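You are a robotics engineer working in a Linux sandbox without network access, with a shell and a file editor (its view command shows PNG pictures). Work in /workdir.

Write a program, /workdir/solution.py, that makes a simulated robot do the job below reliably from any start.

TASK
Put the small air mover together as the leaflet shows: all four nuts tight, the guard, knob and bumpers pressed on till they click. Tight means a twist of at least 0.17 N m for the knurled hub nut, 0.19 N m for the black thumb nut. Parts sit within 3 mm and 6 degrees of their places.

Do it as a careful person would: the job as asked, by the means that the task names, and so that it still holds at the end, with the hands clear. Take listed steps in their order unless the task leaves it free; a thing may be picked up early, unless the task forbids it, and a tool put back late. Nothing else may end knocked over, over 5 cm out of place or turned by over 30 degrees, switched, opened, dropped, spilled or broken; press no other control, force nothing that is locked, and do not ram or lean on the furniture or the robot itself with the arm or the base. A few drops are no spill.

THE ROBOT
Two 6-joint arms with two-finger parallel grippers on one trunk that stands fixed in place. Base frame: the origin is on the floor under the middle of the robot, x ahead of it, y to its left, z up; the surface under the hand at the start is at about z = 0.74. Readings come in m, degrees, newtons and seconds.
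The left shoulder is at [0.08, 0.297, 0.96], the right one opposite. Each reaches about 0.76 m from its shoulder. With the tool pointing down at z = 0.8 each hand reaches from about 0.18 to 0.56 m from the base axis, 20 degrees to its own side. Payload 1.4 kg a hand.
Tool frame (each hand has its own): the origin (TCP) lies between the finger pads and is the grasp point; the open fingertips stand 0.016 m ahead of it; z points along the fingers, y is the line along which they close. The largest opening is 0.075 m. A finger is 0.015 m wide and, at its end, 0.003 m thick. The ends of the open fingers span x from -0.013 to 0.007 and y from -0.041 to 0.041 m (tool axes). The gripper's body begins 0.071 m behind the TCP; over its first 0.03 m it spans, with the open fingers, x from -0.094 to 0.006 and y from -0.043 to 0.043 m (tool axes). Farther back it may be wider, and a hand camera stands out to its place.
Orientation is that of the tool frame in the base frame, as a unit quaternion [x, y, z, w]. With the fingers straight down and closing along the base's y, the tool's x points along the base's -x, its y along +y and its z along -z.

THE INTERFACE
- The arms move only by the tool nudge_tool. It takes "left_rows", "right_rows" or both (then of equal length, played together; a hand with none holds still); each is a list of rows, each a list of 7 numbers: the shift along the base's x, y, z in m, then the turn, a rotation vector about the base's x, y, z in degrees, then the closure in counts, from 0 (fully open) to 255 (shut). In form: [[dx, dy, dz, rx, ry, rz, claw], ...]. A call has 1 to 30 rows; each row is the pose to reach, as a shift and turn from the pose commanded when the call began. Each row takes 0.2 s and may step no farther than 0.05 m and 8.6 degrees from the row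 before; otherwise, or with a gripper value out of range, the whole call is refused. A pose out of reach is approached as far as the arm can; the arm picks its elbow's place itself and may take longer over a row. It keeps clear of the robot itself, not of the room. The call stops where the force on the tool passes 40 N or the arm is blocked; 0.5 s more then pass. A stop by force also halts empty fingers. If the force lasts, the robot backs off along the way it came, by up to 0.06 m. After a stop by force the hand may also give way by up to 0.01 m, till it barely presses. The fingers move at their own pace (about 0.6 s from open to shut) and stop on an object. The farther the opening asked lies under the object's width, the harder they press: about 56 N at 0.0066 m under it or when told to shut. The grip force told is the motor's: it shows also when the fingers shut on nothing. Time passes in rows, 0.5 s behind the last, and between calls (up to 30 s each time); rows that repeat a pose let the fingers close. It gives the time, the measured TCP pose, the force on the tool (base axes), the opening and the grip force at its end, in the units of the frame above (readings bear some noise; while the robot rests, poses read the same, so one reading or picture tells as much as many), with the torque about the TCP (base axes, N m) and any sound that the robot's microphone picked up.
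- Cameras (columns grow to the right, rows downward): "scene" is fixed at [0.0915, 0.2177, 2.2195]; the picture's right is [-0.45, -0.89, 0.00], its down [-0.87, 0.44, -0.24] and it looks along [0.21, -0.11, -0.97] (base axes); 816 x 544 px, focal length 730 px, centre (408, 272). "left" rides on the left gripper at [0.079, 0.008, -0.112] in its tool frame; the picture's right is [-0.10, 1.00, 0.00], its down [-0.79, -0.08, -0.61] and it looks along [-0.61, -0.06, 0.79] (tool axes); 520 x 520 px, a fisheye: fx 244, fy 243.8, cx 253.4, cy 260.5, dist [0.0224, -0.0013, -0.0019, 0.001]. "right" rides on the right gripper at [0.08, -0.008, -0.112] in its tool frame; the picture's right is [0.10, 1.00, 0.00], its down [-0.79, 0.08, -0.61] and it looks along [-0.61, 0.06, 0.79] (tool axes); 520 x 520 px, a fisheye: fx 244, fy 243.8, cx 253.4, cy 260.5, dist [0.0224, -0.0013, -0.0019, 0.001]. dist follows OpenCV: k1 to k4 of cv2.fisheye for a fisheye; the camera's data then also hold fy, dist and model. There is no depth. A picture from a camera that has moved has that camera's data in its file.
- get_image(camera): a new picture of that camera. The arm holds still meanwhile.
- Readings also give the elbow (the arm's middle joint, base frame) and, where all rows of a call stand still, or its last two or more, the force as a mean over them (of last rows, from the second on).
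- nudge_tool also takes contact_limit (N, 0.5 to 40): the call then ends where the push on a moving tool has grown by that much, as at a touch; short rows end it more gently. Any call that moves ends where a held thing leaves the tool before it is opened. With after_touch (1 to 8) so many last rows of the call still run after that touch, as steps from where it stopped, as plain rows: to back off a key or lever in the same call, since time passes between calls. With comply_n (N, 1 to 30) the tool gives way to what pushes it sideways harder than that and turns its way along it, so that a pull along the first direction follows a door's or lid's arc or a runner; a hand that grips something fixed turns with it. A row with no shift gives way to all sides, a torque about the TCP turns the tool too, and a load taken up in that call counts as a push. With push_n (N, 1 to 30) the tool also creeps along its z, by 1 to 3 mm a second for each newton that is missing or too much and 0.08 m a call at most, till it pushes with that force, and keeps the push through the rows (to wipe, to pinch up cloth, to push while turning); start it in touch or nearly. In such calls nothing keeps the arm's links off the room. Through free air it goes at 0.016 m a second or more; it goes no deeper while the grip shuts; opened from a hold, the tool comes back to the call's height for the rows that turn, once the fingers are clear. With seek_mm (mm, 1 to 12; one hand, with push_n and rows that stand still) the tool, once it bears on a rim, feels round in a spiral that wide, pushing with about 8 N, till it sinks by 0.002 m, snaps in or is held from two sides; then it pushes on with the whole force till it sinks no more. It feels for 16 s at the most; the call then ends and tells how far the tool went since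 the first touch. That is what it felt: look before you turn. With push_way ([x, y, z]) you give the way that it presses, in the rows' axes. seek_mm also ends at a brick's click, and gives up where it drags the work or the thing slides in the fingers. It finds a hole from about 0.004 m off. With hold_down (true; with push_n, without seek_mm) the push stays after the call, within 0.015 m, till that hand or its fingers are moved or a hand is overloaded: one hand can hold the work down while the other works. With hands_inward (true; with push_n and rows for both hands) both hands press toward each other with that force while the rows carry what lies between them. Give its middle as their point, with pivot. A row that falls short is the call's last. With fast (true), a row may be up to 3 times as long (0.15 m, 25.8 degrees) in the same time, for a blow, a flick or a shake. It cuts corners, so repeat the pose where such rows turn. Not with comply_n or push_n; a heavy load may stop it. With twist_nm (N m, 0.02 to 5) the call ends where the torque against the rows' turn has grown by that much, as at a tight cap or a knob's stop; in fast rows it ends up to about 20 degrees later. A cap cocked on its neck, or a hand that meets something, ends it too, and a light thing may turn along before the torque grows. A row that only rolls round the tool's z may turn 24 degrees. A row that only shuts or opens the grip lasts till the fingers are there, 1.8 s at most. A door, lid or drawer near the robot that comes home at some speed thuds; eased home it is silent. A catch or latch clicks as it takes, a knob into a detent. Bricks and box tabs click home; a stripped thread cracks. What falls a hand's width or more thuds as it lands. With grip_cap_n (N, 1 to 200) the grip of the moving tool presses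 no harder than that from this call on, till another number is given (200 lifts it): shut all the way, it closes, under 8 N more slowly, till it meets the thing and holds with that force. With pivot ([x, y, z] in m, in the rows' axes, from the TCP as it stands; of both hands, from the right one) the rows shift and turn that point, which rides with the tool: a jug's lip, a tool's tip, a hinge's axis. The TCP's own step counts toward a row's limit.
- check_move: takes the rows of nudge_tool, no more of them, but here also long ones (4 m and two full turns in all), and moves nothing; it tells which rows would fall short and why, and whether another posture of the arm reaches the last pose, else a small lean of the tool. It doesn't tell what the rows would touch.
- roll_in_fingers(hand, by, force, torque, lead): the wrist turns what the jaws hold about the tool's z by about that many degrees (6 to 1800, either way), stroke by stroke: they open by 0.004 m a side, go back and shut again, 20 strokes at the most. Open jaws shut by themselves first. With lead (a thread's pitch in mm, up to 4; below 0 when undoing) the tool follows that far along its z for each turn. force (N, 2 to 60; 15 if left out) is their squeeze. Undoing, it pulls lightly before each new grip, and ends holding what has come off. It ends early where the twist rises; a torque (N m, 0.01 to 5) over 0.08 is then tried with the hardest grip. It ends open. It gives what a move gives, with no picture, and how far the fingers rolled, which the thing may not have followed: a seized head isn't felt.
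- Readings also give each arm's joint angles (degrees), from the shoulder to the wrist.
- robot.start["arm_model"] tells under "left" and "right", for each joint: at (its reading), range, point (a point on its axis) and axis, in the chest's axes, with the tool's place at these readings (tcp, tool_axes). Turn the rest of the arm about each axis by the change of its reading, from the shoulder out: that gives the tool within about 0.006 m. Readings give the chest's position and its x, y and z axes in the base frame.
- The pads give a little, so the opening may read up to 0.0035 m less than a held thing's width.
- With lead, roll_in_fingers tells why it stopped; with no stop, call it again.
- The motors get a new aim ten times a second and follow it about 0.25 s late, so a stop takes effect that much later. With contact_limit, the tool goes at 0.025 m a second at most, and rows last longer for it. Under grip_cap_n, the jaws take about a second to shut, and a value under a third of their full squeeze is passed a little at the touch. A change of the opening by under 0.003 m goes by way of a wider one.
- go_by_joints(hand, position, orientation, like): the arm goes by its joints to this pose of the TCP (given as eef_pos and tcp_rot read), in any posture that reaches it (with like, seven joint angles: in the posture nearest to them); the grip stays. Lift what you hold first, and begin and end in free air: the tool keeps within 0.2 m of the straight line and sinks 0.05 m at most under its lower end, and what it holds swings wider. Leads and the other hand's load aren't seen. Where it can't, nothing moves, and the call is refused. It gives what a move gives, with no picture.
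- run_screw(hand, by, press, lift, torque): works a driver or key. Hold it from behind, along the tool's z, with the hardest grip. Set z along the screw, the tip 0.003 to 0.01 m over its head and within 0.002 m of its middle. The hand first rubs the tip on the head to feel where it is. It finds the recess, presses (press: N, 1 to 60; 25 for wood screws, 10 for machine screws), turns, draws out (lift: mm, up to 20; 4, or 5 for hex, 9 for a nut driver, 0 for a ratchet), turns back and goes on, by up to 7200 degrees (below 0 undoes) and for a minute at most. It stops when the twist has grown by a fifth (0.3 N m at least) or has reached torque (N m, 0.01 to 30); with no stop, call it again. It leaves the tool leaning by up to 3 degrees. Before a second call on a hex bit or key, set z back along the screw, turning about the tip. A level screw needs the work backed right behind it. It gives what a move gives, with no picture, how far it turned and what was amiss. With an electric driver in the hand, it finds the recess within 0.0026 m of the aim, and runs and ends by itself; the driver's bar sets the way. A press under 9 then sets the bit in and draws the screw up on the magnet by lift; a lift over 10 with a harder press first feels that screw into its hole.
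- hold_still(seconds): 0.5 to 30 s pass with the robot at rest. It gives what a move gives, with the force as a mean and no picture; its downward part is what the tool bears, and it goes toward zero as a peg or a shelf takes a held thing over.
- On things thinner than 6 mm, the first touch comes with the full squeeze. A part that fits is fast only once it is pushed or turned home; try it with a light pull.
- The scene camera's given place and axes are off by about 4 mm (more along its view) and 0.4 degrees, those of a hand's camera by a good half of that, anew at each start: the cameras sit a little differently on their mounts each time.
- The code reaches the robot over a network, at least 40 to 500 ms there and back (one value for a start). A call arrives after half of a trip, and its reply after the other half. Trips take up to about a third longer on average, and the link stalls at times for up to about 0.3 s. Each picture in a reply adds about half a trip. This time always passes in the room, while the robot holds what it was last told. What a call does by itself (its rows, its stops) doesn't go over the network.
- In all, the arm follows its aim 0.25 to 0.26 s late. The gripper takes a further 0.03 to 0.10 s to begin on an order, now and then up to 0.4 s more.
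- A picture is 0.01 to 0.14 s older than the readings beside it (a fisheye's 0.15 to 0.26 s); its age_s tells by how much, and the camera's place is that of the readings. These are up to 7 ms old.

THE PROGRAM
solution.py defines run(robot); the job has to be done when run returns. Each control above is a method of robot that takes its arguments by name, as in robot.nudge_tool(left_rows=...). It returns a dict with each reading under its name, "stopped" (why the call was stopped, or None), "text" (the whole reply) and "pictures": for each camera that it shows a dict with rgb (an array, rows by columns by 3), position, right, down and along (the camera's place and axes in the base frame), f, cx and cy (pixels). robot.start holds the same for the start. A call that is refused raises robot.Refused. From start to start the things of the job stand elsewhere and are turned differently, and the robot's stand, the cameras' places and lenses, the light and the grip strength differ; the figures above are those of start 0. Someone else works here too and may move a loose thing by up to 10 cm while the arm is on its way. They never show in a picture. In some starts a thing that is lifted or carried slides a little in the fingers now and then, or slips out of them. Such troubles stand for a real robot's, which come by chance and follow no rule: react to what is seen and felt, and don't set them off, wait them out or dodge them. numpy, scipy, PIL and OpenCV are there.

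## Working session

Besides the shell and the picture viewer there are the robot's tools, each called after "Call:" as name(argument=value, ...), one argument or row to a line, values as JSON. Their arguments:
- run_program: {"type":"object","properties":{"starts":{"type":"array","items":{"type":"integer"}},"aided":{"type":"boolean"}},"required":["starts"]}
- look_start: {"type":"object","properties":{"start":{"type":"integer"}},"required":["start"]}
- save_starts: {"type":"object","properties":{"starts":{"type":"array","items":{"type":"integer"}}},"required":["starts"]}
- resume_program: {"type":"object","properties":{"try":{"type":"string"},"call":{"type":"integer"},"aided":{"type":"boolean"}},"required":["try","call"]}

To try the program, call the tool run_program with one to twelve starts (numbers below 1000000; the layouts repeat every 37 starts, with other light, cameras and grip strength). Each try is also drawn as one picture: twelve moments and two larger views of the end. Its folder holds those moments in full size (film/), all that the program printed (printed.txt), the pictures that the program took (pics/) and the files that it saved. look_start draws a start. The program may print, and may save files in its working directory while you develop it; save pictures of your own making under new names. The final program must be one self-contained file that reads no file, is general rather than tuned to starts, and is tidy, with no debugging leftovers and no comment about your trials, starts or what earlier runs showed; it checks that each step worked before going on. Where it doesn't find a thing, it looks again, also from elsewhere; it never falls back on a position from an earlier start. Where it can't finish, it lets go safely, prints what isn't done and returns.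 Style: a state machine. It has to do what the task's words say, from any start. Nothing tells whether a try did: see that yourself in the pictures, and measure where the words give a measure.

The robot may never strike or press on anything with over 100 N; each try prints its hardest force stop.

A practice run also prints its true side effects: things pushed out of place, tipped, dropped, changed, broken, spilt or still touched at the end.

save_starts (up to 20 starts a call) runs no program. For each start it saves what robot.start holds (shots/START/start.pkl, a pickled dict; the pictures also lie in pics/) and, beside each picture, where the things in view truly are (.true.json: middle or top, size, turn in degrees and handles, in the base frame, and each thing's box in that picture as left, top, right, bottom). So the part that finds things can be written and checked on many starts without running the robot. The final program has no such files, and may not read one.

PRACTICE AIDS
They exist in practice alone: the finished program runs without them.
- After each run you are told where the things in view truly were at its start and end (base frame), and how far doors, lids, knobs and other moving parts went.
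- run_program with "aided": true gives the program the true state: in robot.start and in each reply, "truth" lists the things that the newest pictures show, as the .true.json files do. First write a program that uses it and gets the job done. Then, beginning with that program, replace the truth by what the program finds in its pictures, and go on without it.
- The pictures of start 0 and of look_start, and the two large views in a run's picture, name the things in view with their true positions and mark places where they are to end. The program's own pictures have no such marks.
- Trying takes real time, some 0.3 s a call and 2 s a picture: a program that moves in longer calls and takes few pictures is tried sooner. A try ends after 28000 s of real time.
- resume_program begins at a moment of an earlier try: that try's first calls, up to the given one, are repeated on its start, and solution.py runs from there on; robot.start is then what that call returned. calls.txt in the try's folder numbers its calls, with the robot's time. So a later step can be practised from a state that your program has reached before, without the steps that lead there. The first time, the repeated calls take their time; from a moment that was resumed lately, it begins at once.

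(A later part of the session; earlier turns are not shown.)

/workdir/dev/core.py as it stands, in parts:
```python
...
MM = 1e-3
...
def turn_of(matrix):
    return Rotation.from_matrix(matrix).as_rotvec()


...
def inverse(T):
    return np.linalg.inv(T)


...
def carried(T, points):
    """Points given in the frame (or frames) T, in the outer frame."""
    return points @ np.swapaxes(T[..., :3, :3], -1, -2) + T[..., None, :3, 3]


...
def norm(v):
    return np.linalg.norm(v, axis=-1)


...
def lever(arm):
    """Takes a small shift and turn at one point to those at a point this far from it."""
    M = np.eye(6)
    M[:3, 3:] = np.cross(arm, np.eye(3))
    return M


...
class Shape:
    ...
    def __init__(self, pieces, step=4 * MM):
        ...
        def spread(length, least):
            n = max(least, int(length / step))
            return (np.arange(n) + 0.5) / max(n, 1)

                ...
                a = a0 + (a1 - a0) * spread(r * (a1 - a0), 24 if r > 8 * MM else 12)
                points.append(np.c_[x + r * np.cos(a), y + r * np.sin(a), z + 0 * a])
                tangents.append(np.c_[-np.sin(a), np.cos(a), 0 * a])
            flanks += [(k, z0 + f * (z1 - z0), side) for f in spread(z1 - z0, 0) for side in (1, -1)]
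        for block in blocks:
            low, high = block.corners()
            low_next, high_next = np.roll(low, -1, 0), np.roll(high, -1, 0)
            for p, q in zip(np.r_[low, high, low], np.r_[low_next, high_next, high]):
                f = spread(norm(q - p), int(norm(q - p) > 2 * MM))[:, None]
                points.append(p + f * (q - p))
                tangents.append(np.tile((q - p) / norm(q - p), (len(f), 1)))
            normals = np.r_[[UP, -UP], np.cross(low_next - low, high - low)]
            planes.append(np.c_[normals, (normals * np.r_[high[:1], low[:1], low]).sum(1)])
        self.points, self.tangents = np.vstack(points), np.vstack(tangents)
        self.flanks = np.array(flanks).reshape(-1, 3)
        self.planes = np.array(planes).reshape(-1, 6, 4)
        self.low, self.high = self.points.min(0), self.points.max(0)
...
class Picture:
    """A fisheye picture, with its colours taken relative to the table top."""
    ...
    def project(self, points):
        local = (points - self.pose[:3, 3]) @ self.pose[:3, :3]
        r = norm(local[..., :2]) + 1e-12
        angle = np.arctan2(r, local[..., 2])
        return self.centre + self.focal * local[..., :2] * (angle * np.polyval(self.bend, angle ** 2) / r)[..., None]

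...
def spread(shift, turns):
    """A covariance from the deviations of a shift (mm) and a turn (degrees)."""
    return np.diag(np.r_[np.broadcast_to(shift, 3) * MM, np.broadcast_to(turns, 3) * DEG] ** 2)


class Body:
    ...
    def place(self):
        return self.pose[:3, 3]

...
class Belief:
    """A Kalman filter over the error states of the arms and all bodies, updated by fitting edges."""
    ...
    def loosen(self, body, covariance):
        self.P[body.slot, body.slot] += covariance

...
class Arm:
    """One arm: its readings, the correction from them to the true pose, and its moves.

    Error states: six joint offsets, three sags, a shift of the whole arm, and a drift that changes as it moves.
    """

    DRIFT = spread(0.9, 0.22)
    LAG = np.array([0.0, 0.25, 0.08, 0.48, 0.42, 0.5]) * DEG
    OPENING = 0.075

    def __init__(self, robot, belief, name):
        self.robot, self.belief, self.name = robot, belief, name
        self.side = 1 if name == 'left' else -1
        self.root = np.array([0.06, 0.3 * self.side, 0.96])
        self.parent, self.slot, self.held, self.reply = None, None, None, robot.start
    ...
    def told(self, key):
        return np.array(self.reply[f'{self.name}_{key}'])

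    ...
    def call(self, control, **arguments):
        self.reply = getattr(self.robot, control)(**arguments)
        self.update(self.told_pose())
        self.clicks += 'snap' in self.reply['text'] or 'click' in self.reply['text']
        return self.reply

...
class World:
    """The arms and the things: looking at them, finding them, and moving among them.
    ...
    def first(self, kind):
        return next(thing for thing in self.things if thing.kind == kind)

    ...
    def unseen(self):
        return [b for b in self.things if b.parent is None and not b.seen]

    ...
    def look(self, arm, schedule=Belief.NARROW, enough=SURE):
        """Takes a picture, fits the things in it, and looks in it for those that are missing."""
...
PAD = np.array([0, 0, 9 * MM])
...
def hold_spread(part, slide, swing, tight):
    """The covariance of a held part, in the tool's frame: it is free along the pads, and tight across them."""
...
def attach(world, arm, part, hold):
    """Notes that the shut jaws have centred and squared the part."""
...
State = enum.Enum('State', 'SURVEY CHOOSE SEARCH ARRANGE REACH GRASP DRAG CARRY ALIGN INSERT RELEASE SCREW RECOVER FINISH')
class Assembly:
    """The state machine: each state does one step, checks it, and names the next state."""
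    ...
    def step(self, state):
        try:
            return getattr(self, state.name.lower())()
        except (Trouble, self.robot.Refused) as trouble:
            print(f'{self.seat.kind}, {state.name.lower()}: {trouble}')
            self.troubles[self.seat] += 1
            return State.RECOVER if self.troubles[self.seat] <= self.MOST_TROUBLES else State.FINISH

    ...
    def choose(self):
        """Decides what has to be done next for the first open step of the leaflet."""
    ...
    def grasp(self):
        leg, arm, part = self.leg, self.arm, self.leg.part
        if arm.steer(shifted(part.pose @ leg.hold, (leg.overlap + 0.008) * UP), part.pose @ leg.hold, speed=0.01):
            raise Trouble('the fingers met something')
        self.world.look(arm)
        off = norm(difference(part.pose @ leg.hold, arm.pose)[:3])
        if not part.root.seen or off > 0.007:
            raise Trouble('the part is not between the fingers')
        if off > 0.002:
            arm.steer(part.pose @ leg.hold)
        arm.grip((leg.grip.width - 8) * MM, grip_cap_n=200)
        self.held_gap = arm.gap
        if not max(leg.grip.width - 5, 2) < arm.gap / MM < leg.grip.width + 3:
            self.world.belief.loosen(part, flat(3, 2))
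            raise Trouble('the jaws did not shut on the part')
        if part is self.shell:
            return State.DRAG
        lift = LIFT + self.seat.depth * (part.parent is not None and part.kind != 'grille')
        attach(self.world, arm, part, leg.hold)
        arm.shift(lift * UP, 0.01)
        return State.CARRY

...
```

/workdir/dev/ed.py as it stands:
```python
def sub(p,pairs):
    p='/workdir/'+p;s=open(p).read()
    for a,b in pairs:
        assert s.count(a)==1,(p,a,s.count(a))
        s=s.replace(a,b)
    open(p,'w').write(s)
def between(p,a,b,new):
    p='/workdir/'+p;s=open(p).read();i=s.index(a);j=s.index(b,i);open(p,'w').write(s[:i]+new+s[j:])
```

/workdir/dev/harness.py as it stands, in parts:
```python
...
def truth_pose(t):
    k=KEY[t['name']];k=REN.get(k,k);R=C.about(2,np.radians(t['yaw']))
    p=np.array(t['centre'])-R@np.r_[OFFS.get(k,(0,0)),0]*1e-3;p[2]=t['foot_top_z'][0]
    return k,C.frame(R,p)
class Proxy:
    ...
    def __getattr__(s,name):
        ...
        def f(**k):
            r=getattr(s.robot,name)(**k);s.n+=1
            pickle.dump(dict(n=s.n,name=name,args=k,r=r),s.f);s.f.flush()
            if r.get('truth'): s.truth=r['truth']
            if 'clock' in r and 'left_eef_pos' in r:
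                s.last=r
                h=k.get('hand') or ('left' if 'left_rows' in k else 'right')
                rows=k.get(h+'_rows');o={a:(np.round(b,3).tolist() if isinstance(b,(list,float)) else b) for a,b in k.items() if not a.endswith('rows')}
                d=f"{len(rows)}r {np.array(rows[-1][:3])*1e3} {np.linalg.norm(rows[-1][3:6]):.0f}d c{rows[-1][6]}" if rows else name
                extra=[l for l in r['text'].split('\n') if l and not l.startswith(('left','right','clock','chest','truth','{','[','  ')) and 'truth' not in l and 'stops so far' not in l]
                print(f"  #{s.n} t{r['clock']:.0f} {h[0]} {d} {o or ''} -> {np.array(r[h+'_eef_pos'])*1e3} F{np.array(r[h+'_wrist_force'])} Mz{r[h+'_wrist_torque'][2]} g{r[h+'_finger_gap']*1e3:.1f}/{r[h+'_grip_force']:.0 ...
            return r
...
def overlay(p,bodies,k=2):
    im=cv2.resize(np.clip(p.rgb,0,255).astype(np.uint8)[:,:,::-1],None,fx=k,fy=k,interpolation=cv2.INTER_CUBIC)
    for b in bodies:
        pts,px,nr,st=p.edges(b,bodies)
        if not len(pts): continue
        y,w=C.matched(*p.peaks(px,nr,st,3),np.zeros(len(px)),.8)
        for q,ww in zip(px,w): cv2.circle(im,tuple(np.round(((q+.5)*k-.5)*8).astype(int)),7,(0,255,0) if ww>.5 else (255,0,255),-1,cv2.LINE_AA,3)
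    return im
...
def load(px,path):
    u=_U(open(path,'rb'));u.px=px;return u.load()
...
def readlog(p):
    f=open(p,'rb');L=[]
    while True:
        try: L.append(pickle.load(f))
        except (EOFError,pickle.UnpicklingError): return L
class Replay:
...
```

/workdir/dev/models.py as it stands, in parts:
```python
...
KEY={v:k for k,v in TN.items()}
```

```bash
cd /workdir/dev; cat sheet.py; R=../runs/017_start2/ov; ls $R | tr '\n' ' ' | cut -c1-1200; python sheet.py ../v/a.png 3 0.62 - $R/311.jpg $R/313.jpg $R/321.jpg $R/446.jpg $R/452.jpg ../runs/017_start1/ov/258.jpg
```

```text
import sys,cv2,numpy as np,glob
# sheet.py out cols scale crop(x0,y0,x1,y1|-) files...
out,cols,sc,crop=sys.argv[1],int(sys.argv[2]),float(sys.argv[3]),sys.argv[4]
ims=[]
for f in sys.argv[5:]:
    im=cv2.imread(f)
    if crop!='-':
        x0,y0,x1,y1=map(int,crop.split(','));im=im[y0:y1,x0:x1]
    im=cv2.resize(im,None,fx=sc,fy=sc,interpolation=cv2.INTER_CUBIC if sc>1 else cv2.INTER_AREA)
    cv2.putText(im,f.split('/')[-1][:-4],(3,14),0,.5,(0,255,255),1);ims.append(im)
h=max(i.shape[0] for i in ims);w=max(i.shape[1] for i in ims)
M=np.zeros((h*((len(ims)+cols-1)//cols),w*cols,3),np.uint8)
for k,i in enumerate(ims): M[k//cols*h:k//cols*h+i.shape[0],k%cols*w:k%cols*w+i.shape[1]]=i
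cv2.imwrite(out,M)
003.jpg 005.jpg 007.jpg 009.jpg 011.jpg 014.jpg 016.jpg 018.jpg 020.jpg 022.jpg 025.jpg 027.jpg 029.jpg 031.jpg 033.jpg 035.jpg 037.jpg 039.jpg 041.jpg 044.jpg 046.jpg 051.jpg 057.jpg 059.jpg 061.jpg 065.jpg 071.jpg 074.jpg 076.jpg 080.jpg 086.jpg 089.jpg 091.jpg 100.jpg 103.jpg 105.jpg 109.jpg 111.jpg 114.jpg 118.jpg 120.jpg 122.jpg 126.jpg 128.jpg 131.jpg 135.jpg 137.jpg 139.jpg 143.jpg 145.jpg 148.jpg 152.jpg 155.jpg 157.jpg 161.jpg 163.jpg 166.jpg 170.jpg 172.jpg 174.jpg 178.jpg 180.jpg 183.jpg 187.jpg 189.jpg 191.jpg 195.jpg 197.jpg 199.jpg 202.jpg 206.jpg 208.jpg 210.jpg 223.jpg 237.jpg 251.jpg 265.jpg 271.jpg 274.jpg 276.jpg 280.jpg 282.jpg 291.jpg 294.jpg 296.jpg 300.jpg 302.jpg 305.jpg 309.jpg 311.jpg 313.jpg 317.jpg 318.jpg 320.jpg 321.jpg 325.jpg 326.jpg 328.jpg 329.jpg 331.jpg 332.jpg 336.jpg 337.jpg 339.jpg 340.jpg 342.jpg 343.jpg 347.jpg 348.jpg 350.jpg 351.jpg 356.jpg 357.jpg 359.jpg 360.jpg 362.jpg 363.jpg 366.jpg 367.jpg 370.jpg 371.jpg 373.jpg 374.jpg 376.jpg 377.jpg 381.jpg 382.jpg 384.jpg 385.jpg 387.jpg 388.jpg 392.jpg 393.jpg 395.jpg 396.jpg 401.jpg 402.jpg 404.jpg 405.jpg 409.jpg 410.jpg 412.jpg 413.jpg 415.jpg 416.jpg 420.jpg 421.jpg 423.jpg 424.jpg 428.jpg [ WARN:0@0.090] global loadsave.cpp:275 findDecoder imread_('../runs/017_start2/ov/446.jpg'): can't open/read file: check file path/integrity
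Traceback (most recent call last):
  File "/workdir/dev/sheet.py", line 9, in <module>
    im=cv2.resize(im,None,fx=sc,fy=sc,interpolation=cv2.INTER_CUBIC if sc>1 else cv2.INTER_AREA)
cv2.error: OpenCV(4.12.0) /io/opencv/modules/imgproc/src/resize.cpp:4208: error: (-215:Assertion failed) !ssize.empty() in function 'resize'
```

View /workdir/v/a.png

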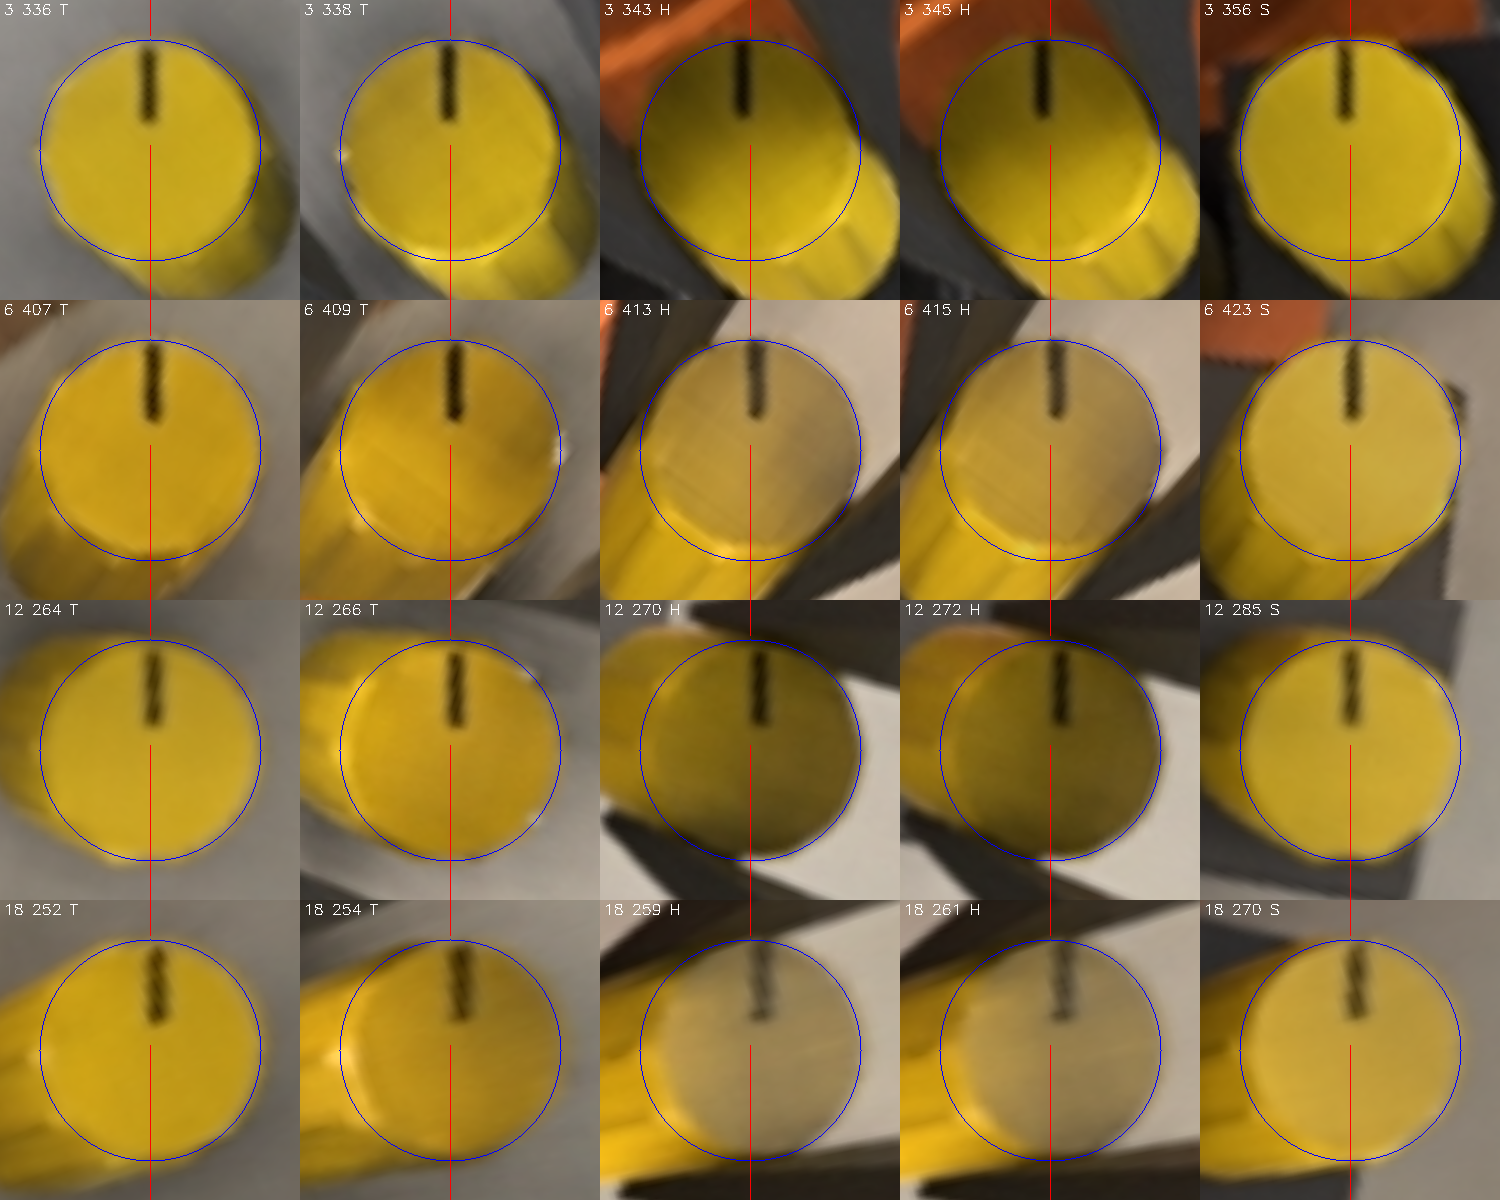

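```bash
cd /workdir/dev; R=../runs/017_start2/ov; python sheet.py ../v/a.png 3 0.62 150,100,950,900 $R/311.jpg $R/313.jpg $R/321.jpg $R/447.jpg $R/452.jpg ../runs/017_start1/ov/258.jpg
```

```text
(no output)
```

View /workdir/v/a.png

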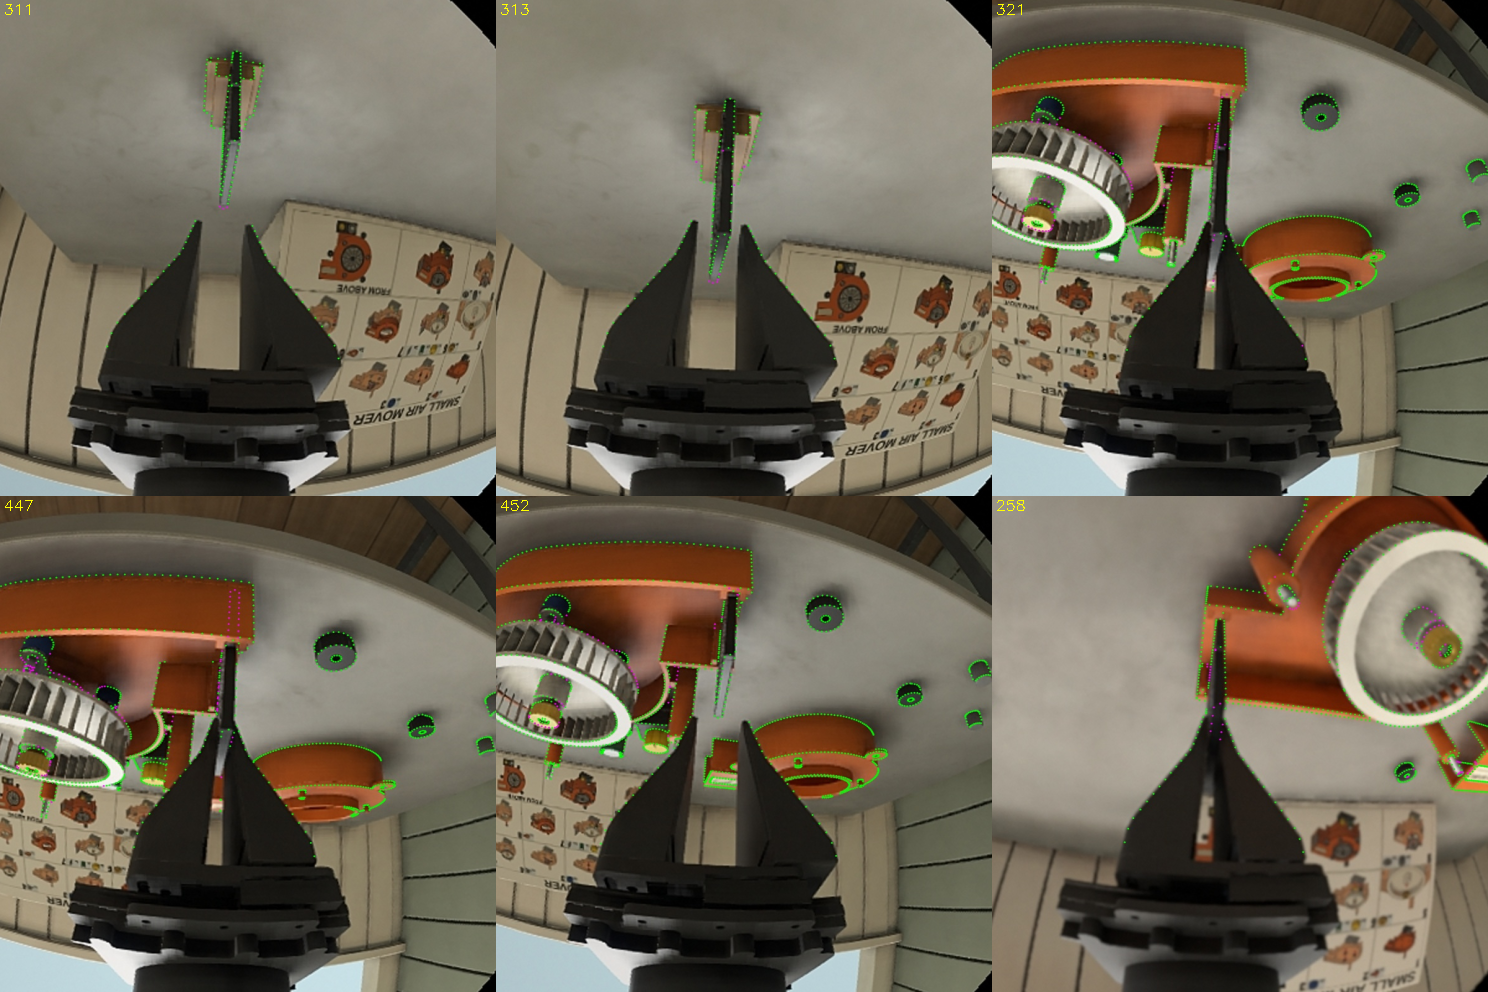

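```bash
cd /workdir/dev; cat > g1.py <<'E'
from harness import *
from core import *
import glob
out=[]
for s in (0,1,2,3,8,15):
    L=readlog(f'/workdir/runs/017_start{s}/log.pkl');best=[]
    for e in L:
        r=e['r']
        if e['name']!='get_image': continue
        t=[t for t in r.get('truth',[]) if 'grille' in t['name'] and 'stand' not in t['name']]
        if not t: continue
        k,T=truth_pose(t[0]);d=list(r['pictures'].values())[0];p=Picture(d);p.pose=p.told
        v=p.told[:3,3]-(T[:3,3]+[0,0,.04]);side=abs(v@T[:3,0])/norm(v)
        px=p.project(T[:3,3]+[0,0,.04])
        if norm(px-260)<200: best.append((side/norm(v),px,d['rgb'],e['n']))
    _,px,rgb,n=max(best,key=lambda b:b[0]);im=cv2.getRectSubPix(rgb,(160,160),tuple(map(float,px)))
    im=(255*(im/255.)**.6).astype(np.uint8)
    out.append(cv2.resize(im[::-1,::-1,::-1],None,fx=3,fy=3,interpolation=cv2.INTER_CUBIC))
cv2.imwrite('../v/a.png',np.vstack([np.hstack(out[:3]),np.hstack(out[3:])]))
E
python g1.py
```

```text
(no output)
```

View /workdir/v/a.png

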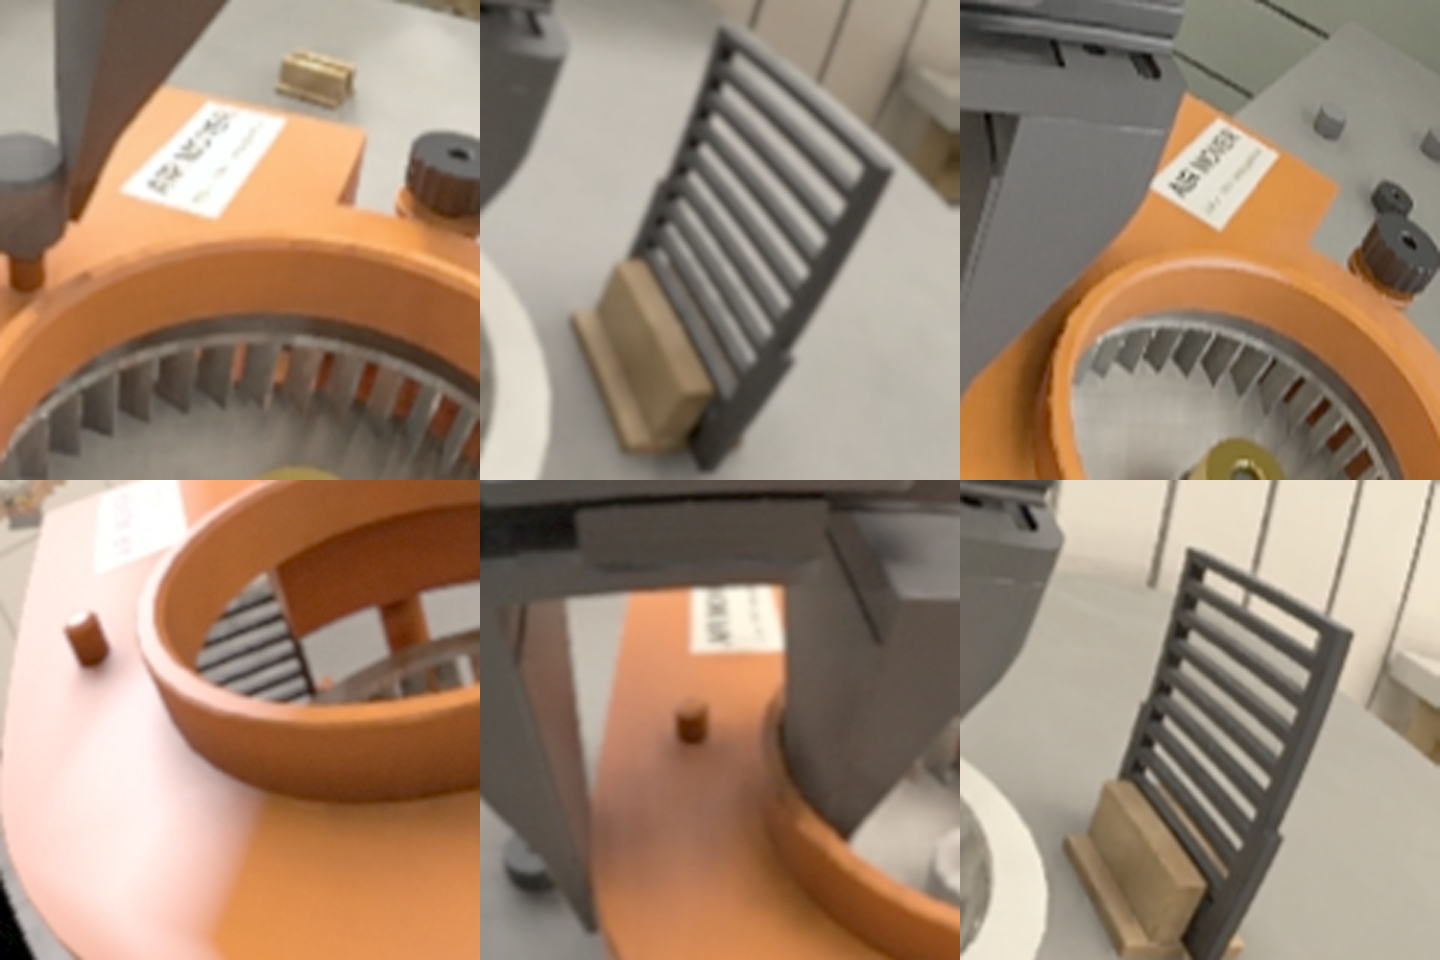

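```bash
cd /workdir/dev; cat > g2.py <<'E'
from harness import *
from core import *
import re,sys
TILT=float(sys.argv[1]);SEEN=int(sys.argv[2])
def job(s):
    d=f'/workdir/runs/017_start{s}';L=open(d+'/out.txt').read()
    n=int(re.findall(r'@ (\d+)-\d+ .* grille ALIGN',L)[0]);end=int(re.findall(r'@ (\d+)-\d+ .* grille RELEASE',L)[0])
    r=Replay(f'017_start{s}',n);A,st=load(r,f'{d}/snap/{n:04d}.pkl');arm=A.arm;g=arm.held;W=A.world
    g.seen=bool(SEEN);first=True;out=[];lastimg=False
    M=lever(g.local[:3,3]-PAD)
    while r.L[r.k]['n']<end:
        e=r.L[r.k+1]
        if e['name']=='get_image':
            if lastimg: r.k+=1;continue
            sl,sw=(1.5,3) if first else (.3,.7)
            W.belief.loosen(g,hold_spread(g,sl,sw,.1)+M@spread(0,[TILT*sw/3,0,TILT*sw/3])@M.T)
            W.look(arm,Belief.WIDE if first else Belief.NARROW,World.SURE if first else World.HIDDEN);first=False
            tr={t['name']:t for t in e['r']['truth']};tg=[t for k,t in tr.items() if KEY.get(k)=='grille'];tl=[t for k,t in tr.items() if KEY.get(k)=='lower']
            if tg and tl:
                Lw=truth_pose(tl[0])[1];c=np.array(tg[0]['centre']);c[2]=np.mean(tg[0]['foot_top_z'])
                true=carried(inverse(Lw),c[None])[0];X=inverse(A.shell.pose)@g.pose;est=carried(X,np.array([[0,0,.039]]))[0]
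                out.append(f"{e['n']} m{g.match:.2f}/{g.shown} err{np.round((est-true)*1e3,1)} tilt{np.degrees(norm(X[:2,2])):.1f}/{tg[0]['tilt']}")
            lastimg=True
        else:
            arm.call('nudge_tool');lastimg=False
    return f'{s}: '+' | '.join(out[:5]+out[5:][-2:])
from multiprocessing import Pool
print('\n'.join(Pool(2).map(job,[0,1,2,3,6,8,10,12,15,18,19],1)))
E
export OMP_NUM_THREADS=1 OPENBLAS_NUM_THREADS=1; python g2.py 0 0 | sed -E 's/ +/ /g' ; echo; python g2.py 2 1| sed -E 's/ +/ /g'
```

```text
0: 290 m0.00/0 err[ 0.5 0.1 -1. ] tilt1.2/1 | 293 m0.00/0 err[ 0.7 -1.2 -0.9] tilt0.4/0 | 296 m0.00/0 err[ 1.2 -0.4 -1.1] tilt0.3/0 | 301 m0.00/0 err[ 1.1 -0.3 -1.1] tilt0.6/0 | 304 m0.00/0 err[ 0.8 0.2 -1. ] tilt0.5/0 | 308 m0.00/0 err[ 0.6 -0. -1.1] tilt0.5/0
1: 254 m0.00/0 err[-0. -0.1 -0.9] tilt0.4/0 | 257 m0.00/0 err[ 0.7 -0.5 -1. ] tilt0.1/0 | 261 m0.00/0 err[ 0.5 0.3 -1. ] tilt0.1/0
2: 317 m0.00/0 err[0.7 4. 1.2] tilt0.7/1 | 320 m0.00/0 err[1. 3.8 1.4] tilt0.2/0 | 325 m0.00/0 err[0.2 3.9 1.3] tilt0.4/0 | 328 m0.00/0 err[1.1 4.2 1.5] tilt0.2/0 | 331 m0.00/0 err[0.9 4.6 1.6] tilt0.2/0 | 443 m0.00/0 err[0.2 5.4 2. ] tilt0.1/0 | 447 m0.00/0 err[0.2 4.5 1.6] tilt0.3/0
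3: 381 m0.00/0 err[ 0.6 0.5 -0.8] tilt0.6/0 | 384 m0.00/0 err[ 0.9 0.3 -0.9] tilt0.2/0 | 388 m0.00/0 err[ 0.6 0.1 -1.3] tilt0.2/0
6: 448 m0.00/0 err[ 0.8 0.5 -0.8] tilt0.4/0 | 451 m0.00/0 err[ 0.8 0.4 -1.2] tilt0.3/1 | 455 m0.00/0 err[ 1.3 0.3 -1.1] tilt0.1/0
8: 517 m0.00/0 err[ 0.1 1. -0.5] tilt0.5/1 | 520 m0.00/0 err[ 0. 1.3 -1. ] tilt0.1/0 | 523 m0.00/0 err[-0.2 1.1 -0.8] tilt0.2/0 | 527 m0.00/0 err[ 0. 0.8 -1. ] tilt0.6/0
10: 389 m0.00/0 err[0.6 2.6 0.3] tilt0.4/1 | 392 m0.00/0 err[0.9 2.7 0.4] tilt0.4/1 | 397 m0.00/0 err[0.4 2.4 0.2] tilt1.0/1 | 400 m0.00/0 err[0.7 3.1 0.2] tilt0.1/0 | 404 m0.00/0 err[ 0.6 3.1 -0.1] tilt0.2/0
12: 310 m0.00/0 err[-0.4 1.3 -0.7] tilt0.3/0 | 313 m0.00/0 err[-0.2 0.9 -1.2] tilt0.1/0 | 317 m0.00/0 err[-0.3 1.8 -0.9] tilt0.4/1
15: 317 m0.00/0 err[ 0.2 1. -1.5] tilt0.6/1 | 320 m0.00/0 err[ 0.5 0.5 -1.2] tilt0.1/0 | 324 m0.00/0 err[-0.4 1.5 -1.9] tilt0.2/0
18: 298 m0.00/0 err[ 0.9 -2. -1.6] tilt0.5/0 | 301 m0.00/0 err[ 0.7 -1.8 -1.5] tilt0.3/1 | 304 m0.00/0 err[ 1.3 -1.6 -1.6] tilt0.0/0 | 308 m0.00/0 err[ 0.9 -1.6 -1.2] tilt0.3/1
19: 384 m0.00/0 err[ 0.4 -0.7 -1.8] tilt0.4/1 | 387 m0.00/0 err[ 0.9 -0.8 -2.1] tilt0.1/1 | 391 m0.00/0 err[-0.2 -0.3 -2.1] tilt0.4/0

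0: 290 m0.78/47 err[ 0.4 0.2 -0.9] tilt0.9/1 | 293 m0.77/43 err[ 0.8 -1. -0.7] tilt0.2/0 | 296 m0.77/43 err[ 1.3 -0.3 -0.9] tilt0.5/0 | 301 m0.76/43 err[ 1.3 -0.3 -0.8] tilt0.9/0 | 304 m0.76/45 err[ 1. 0.1 -0.5] tilt0.1/0 | 308 m0.70/26 err[ 0.6 -0.2 -0.5] tilt1.0/0
1: 254 m0.67/54 err[-0. -0. -0.8] tilt0.4/0 | 257 m0.68/56 err[ 0.7 -0.4 -0.8] tilt0.3/0 | 261 m0.48/25 err[ 0.5 0.4 -0.9] tilt0.3/0
2: 317 m0.79/53 err[0.9 2.8 1.8] tilt1.5/1 | 320 m0.80/33 err[1. 2.5 1.9] tilt1.7/0 | 325 m0.79/46 err[0.2 2.5 1.8] tilt2.1/0 | 328 m0.80/50 err[0.9 2.7 1.9] tilt1.4/0 | 331 m0.74/56 err[0.7 3. 2.1] tilt1.8/0 | 443 m0.73/71 err[-0.1 3.3 1.9] tilt1.3/0 | 447 m0.77/42 err[-0.2 2.6 1.5] tilt1.7/0
3: 381 m0.74/67 err[ 0.8 0.3 -0.5] tilt1.2/0 | 384 m0.68/66 err[ 1.1 0. -0.6] tilt0.8/0 | 388 m0.64/22 err[ 0.8 -0.2 -0.8] tilt1.2/0
6: 448 m0.80/71 err[ 0.9 0.7 -2. ] tilt0.3/0 | 451 m0.75/71 err[ 0.9 0.4 -2.4] tilt0.8/1 | 455 m0.70/19 err[ 1.5 0.3 -2.1] tilt0.6/0
8: 517 m0.73/31 err[ 0.2 0.7 -0.9] tilt1.1/1 | 520 m0.72/32 err[ 0.2 1.3 -1.8] tilt0.2/0 | 523 m0.75/35 err[ 0.1 1.2 -1.7] tilt0.6/0 | 527 m0.72/22 err[ 0.2 1. -2. ] tilt0.8/0
10: 389 m0.81/72 err[0.5 2.8 0.8] tilt0.8/1 | 392 m0.78/70 err[0.6 3.1 0.9] tilt1.0/1 | 397 m0.63/71 err[0.3 2.7 0.7] tilt0.7/1 | 400 m0.75/67 err[0.5 3.4 0.6] tilt1.0/0 | 404 m0.69/23 err[0.3 3.4 0.4] tilt1.0/0
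12: 310 m0.78/71 err[-0.2 1.2 -0.8] tilt0.4/0 | 313 m0.74/70 err[-0. 1.2 -1.5] tilt0.8/0 | 317 m0.82/22 err[-0. 2. -1.1] tilt1.0/1
15: 317 m0.74/76 err[ 0.2 0.9 -0.9] tilt0.9/1 | 320 m0.81/42 err[ 0.6 0.5 -0.9] tilt0.3/0 | 324 m0.74/19 err[-0.5 1.5 -1.6] tilt0.1/0
18: 298 m0.83/69 err[ 1. -1.8 -0.9] tilt0.3/0 | 301 m0.80/66 err[ 0.9 -1.9 -0.8] tilt0.6/1 | 304 m0.76/68 err[ 1.4 -1.7 -0.9] tilt0.6/0 | 308 m0.73/13 err[ 1.1 -1.7 -0.5] tilt0.7/1
19: 384 m0.80/65 err[ 0.5 0.2 -1.8] tilt1.7/1 | 387 m0.75/66 err[ 0.9 0.4 -1.9] tilt2.1/1 | 391 m0.82/18 err[ 0. 0.9 -1.9] tilt2.2/0
```

```bash
cd /workdir/dev; cat > g3.py <<'E'
from harness import *
from core import *
import re,sys
def job(s):
    d=f'/workdir/runs/017_start{s}';L=open(d+'/out.txt').read()
    n=int(re.findall(r'@ (\d+)-\d+ .* grille CHOOSE',L)[0])
    r=Replay(f'017_start{s}',n);A,st=load(r,f'{d}/snap/{n:04d}.pkl');W=A.world;g=W.first('grille');sd=W.first('stand');out=[];ims=[]
    look=C.World.look
    def f(self,arm,*a,**k):
        p=look(self,arm,*a,**k);e=r.L[r.k]
        tr={KEY.get(t['name']):t for t in e['r']['truth']}
        G=truth_pose(tr['grille'])[1];S=truth_pose(tr['stand'])[1] if 'stand' in tr else G
        out.append(f"{e['n']} m{g.match:.2f} st{sd.match:.2f} gr-in-st true{(inverse(sd.pose)[:3,:3]@(G[:3,3]-S[:3,3]))*1e3} est{g.local[:3,3]*1e3} {np.degrees(turn_of(g.local[:3,:3]))} sd{np.sqrt(np.diag(W.belief.P)[g.slot])[:3]*1e3}")
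        px=p.project(g.place+[0,0,.04]);im=overlay(p,[arm.fingers]+self.things,4);ims.append(cv2.getRectSubPix(im,(250,700),tuple(map(float,px*4))))
        return p
    C.World.look=f
    while st!=State.CARRY: st=C.Assembly.step(A,st)
    C.World.look=look
    return f'{s}: '+'\n    '.join(out),ims[-1]
from multiprocessing import Pool
R=Pool(2).map(job,[0,2,10,18,12,1],1);print('\n'.join(r[0] for r in R));cv2.imwrite('../v/a.png',np.hstack([r[1] for r in R]))
E
export OMP_NUM_THREADS=1 OPENBLAS_NUM_THREADS=1; python g3.py | sed -E 's/ +/ /g'
```

```text
0: 284 m0.80 st0.79 gr-in-st true[0. 0. 0.] est[-0.07 0.13 4.78] [ 0.14 0.39 -0.21] sd[0.17 0.28 0.23]
 286 m0.78 st0.77 gr-in-st true[0. 0. 0.] est[-0.16 0.12 4.75] [ 0.16 0.49 -0.26] sd[0.16 0.27 0.23]
2: 311 m0.82 st0.81 gr-in-st true[0. 0. 0.] est[-0.25 0.1 4.79] [-0.2 0.4 0.03] sd[0.22 0.37 0.29]
 313 m0.78 st0.79 gr-in-st true[0. 0. 0.] est[-0.21 0.11 4.83] [-0.31 0.44 -0.03] sd[0.19 0.35 0.29]
10: 383 m0.83 st0.82 gr-in-st true[0. 0. 0.] est[-0.48 0.02 4.94] [ 0.23 0.28 -0.64] sd[0.24 0.38 0.29]
 385 m0.81 st0.81 gr-in-st true[0. 0. 0.] est[-0.38 0.11 4.96] [ 0.19 0.29 -0.56] sd[0.21 0.35 0.27]
18: 292 m0.77 st0.83 gr-in-st true[0. 0. 0.] est[-0.26 -0.1 4.7 ] [ 0.1 0.25 -0.2 ] sd[0.25 0.44 0.31]
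 294 m0.83 st0.83 gr-in-st true[0. 0. 0.] est[-0.21 -0.06 4.71] [ 0.06 0.3 -0.26] sd[0.21 0.41 0.29]
12: 304 m0.81 st0.80 gr-in-st true[0. 0. 0.] est[-0.39 0.03 4.56] [ 0.2 0.35 -0.4 ] sd[0.25 0.41 0.28]
 306 m0.80 st0.82 gr-in-st true[0. 0. 0.] est[-0.26 0.06 4.58] [ 0.18 0.33 -0.39] sd[0.22 0.39 0.27]
1: 248 m0.74 st0.79 gr-in-st true[0. 0. 0.] est[-0.31 0.03 4.53] [ 0.51 0.27 -0.17] sd[0.25 0.35 0.29]
 250 m0.69 st0.78 gr-in-st true[0. 0. 0.] est[-0.22 0.07 4.55] [ 0.49 0.26 -0.17] sd[0.22 0.32 0.28]
```

View /workdir/v/a.png

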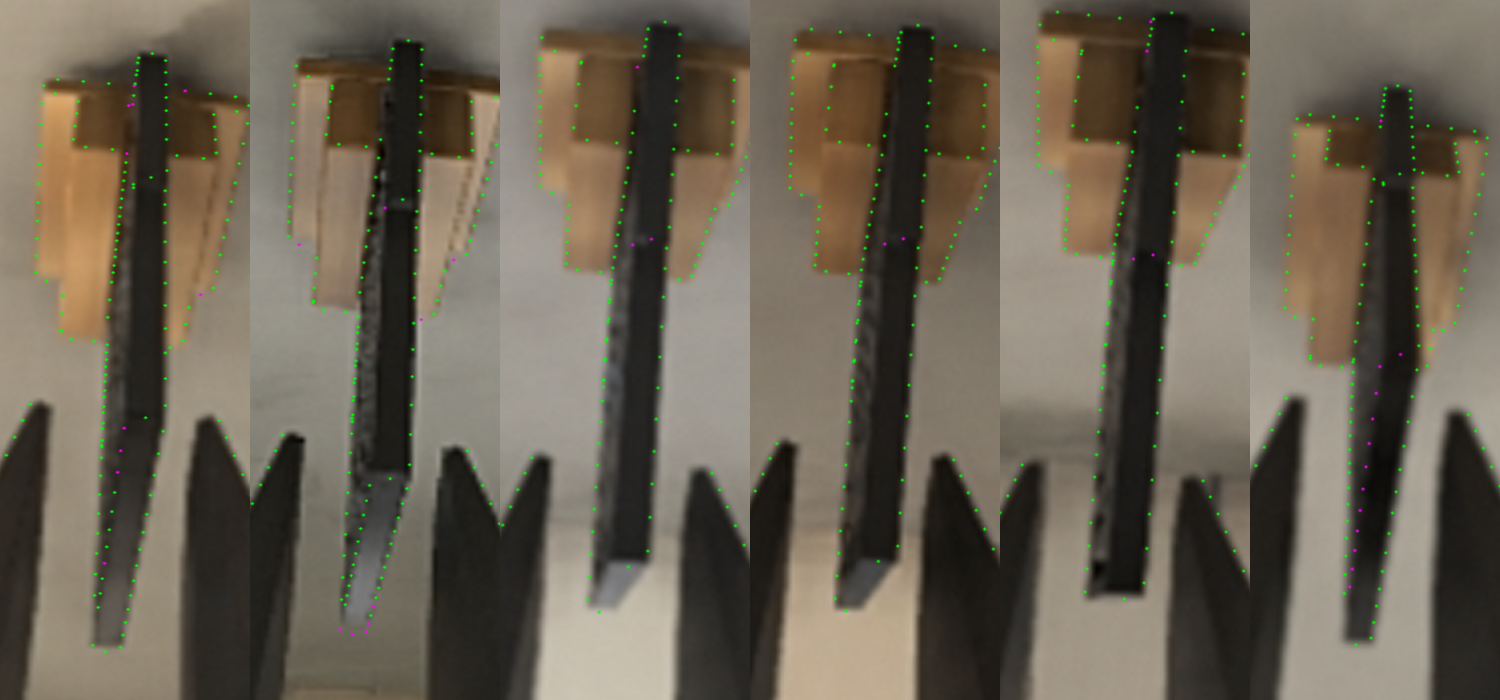

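```bash
cd /workdir/dev; cat > g4.py <<'E'
import sys,re
src=open('core_017.py').read()
LEAST=int(sys.argv[1]);DR=float(sys.argv[2])
src=src.replace("int(norm(q - p) > 2 * MM))",f"{LEAST} * int(norm(q - p) > 3.5 * MM) if {sys.argv[3]} else int(norm(q - p) > 2 * MM))").replace("DRIFT = spread(0.9, 0.22)",f"DRIFT = spread({DR}, 0.22)")
import types;m=types.ModuleType('core');sys.modules['core']=m;exec(compile(src,'core','exec'),m.__dict__)
from harness import *
from core import *
def job(s):
    d=f'/workdir/runs/017_start{s}';L=open(d+'/out.txt').read()
    n=int(re.findall(r'@ (\d+)-\d+ .* grille CHOOSE',L)[0]);end=int(re.findall(r'@ (\d+)-\d+ .* grille INSERT',L)[0])
    r=Replay(f'017_start{s}',n);A,st=load(r,f'{d}/snap/{n:04d}.pkl');A.choose();arm=A.leg.arm;W=A.world;g=W.first('grille')
    first=True;out=[];lastimg=False
    while r.L[r.k]['n']<end:
        e=r.L[r.k+1]
        if e['name']=='get_image':
            if lastimg: r.k+=1;continue
            lastimg=True
            if not arm.held: W.look(arm);continue
            sl,sw=(1.5,3) if first else (.3,.7)
            W.belief.loosen(g,hold_spread(g,sl,sw,.1))
            W.look(arm,Belief.WIDE if first else Belief.NARROW,World.SURE if first else World.HIDDEN);first=False
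            tr={KEY.get(t['name']):t for t in e['r']['truth']};tg=tr['grille']
            Lw=truth_pose(tr['lower'])[1];c=np.array(tg['centre']);c[2]=np.mean(tg['foot_top_z'])
            true=carried(inverse(Lw),c[None])[0];X=inverse(A.shell.pose)@g.pose;est=carried(X,np.array([[0,0,.039]]))[0]
            out=(est-true)*1e3,np.degrees(norm(X[:2,2]))
        else:
            a=W.arms[0] if 'left_rows' in e['args'] else W.arms[1]
            a.call('nudge_tool');lastimg=False
            if 'grip_cap_n' in e['args'] and not arm.held: attach(W,arm,g,A.leg.hold);g.seen=True
    return np.r_[out[0],out[1]]
from multiprocessing import Pool
R=np.array(Pool(2).map(job,[0,1,2,3,6,8,10,12,15,18,19],1));print(sys.argv[1:]);print(np.round(R.T,1),np.sqrt((R**2).mean(0)))
E
export OMP_NUM_THREADS=1 OPENBLAS_NUM_THREADS=1; python g4.py 1 .9 0; python g4.py 4 .9 "block.paint=='black'"; python g4.py 4 .9 1;  python g4.py 4 1.5 1
```

```text
['1', '.9', '0']
[[ 1.3  0.8  0.9  1.1  0.9  0.1  0.7 -0.   0.5  1.4  1. ]
 [-0.2 -0.3  2.3 -0.   0.4  1.2  3.   1.2  0.5 -1.7  0.3]
 [-0.9 -1.   1.7 -0.6 -2.4 -1.7  0.9 -1.5 -0.9 -0.8 -1.8]
 [ 0.5  0.3  1.5  0.8  0.8  0.6  0.8  0.8  0.3  0.5  1.9]] [0.88 1.39 1.4  0.94]
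['4', '.9', "block.paint=='black'"]
[[ 1.2  0.7  0.8  1.   0.9  0.2  0.7 -0.   0.5  1.5  1. ]
 [ 0.3 -0.3  2.2  0.1  0.4  1.4  2.7  1.   0.6 -3.6  0.3]
 [-1.9 -1.4  1.6 -0.5 -2.3 -2.   0.9 -1.5 -1.1  0.8 -1.7]
 [ 0.5  0.2  1.4  0.7  1.   0.9  1.1  1.3  0.4  4.8  2.1]] [0.89 1.62 1.53 1.77]
['4', '.9', '1']
[[ 1.2  0.7  0.9  1.   0.9  0.1  0.7 -0.1  0.4  1.3  0.9]
 [ 0.4 -0.2  2.   0.2  0.5  1.5  1.3  1.1  0.7 -1.1  0.5]
 [-1.8 -1.3  1.5 -0.6 -2.3 -2.1 -0.5 -1.5 -1.1 -1.4 -1.7]
 [ 0.5  0.1  1.3  0.8  1.   1.   2.3  1.3  0.4  0.8  2.1]] [0.83 1.02 1.54 1.21]
['4', '1.5', '1']
[[ 1.2  0.7  0.8  0.9  0.8  0.1  0.7 -0.1  0.4  1.3  0.8]
 [ 0.5 -0.2  2.   0.2  0.6  1.2  1.1  1.2  0.7 -1.1  0.6]
 [-1.9 -1.1  1.4 -0.6 -2.3 -1.3 -0.5 -1.4 -1.2 -1.4 -1.8]
 [ 0.5  0.1  1.3  0.7  1.   1.1  2.2  1.2  0.4  0.7  2.1]] [0.8  1.   1.44 1.21]
```

```bash
cd /workdir/dev; python - <<'E'
from ed import *
sub('src/b_shapes.py',[("int(norm(q - p) > 2 * MM))[:, None]","4 * int(norm(q - p) > 3.5 * MM))[:, None]")])
E
cat > f1.py <<'E'
from harness import *
from core import *
import re,sys
def job(s):
    d=f'/workdir/runs/017_start{s}';L=open(d+'/out.txt').read()
    end=int(re.findall(r'@ \d+-(\d+) .* SURVEY',L)[0])
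    r=Replay(f'017_start{s}');W=World(r);out=[];k=0
    while r.L[r.k]['n']<end:
        e=r.L[r.k+1]
        if e['name']=='get_image':
            arm=W.arms[e['args']['camera']=='right'];before=W.unseen();W.look(arm,Belief.WIDE);k+=1
            new=[b for b in before if b.seen];lost=[b for b in W.unseen() if b not in before]
            if k>12 and new: out.append(f"{k}(#{e['n']}):"+','.join(f'{b.kind}{b.place[:2]}' for b in new))
            if lost: out.append(f"{k}(#{e['n']}):LOST "+','.join(b.kind for b in lost))
        else: W.arms['right_rows' in e['args']].call('nudge_tool')
    return f"{s}: looks {k} "+' '.join(out)+f" unseen {[b.kind for b in W.unseen()]}"
if __name__=='__main__':
    from multiprocessing import Pool
    print('\n'.join(Pool(2).map(job,[int(a) for a in sys.argv[1:]],1)))
E
export OMP_NUM_THREADS=1 OPENBLAS_NUM_THREADS=1; time python f1.py 2 3 6 10 13 15
```

```text
2: looks 19 19(#41):bumper[0.74 0.14] unseen []
3: looks 24 24(#52):motor[ 0.32 -0.53] unseen []
6: looks 25 25(#54):stand[ 0.68 -0.38] unseen []
10: looks 29 29(#61):stand[ 0.68 -0.44] unseen []
13: looks 26 23(#49):stand[ 0.63 -0.49] unseen ['motor']
15: looks 20 20(#43):motor[ 0.42 -0.28] unseen []
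real	1m59.638s
user	3m42.531s
sys	0m9.159s
```

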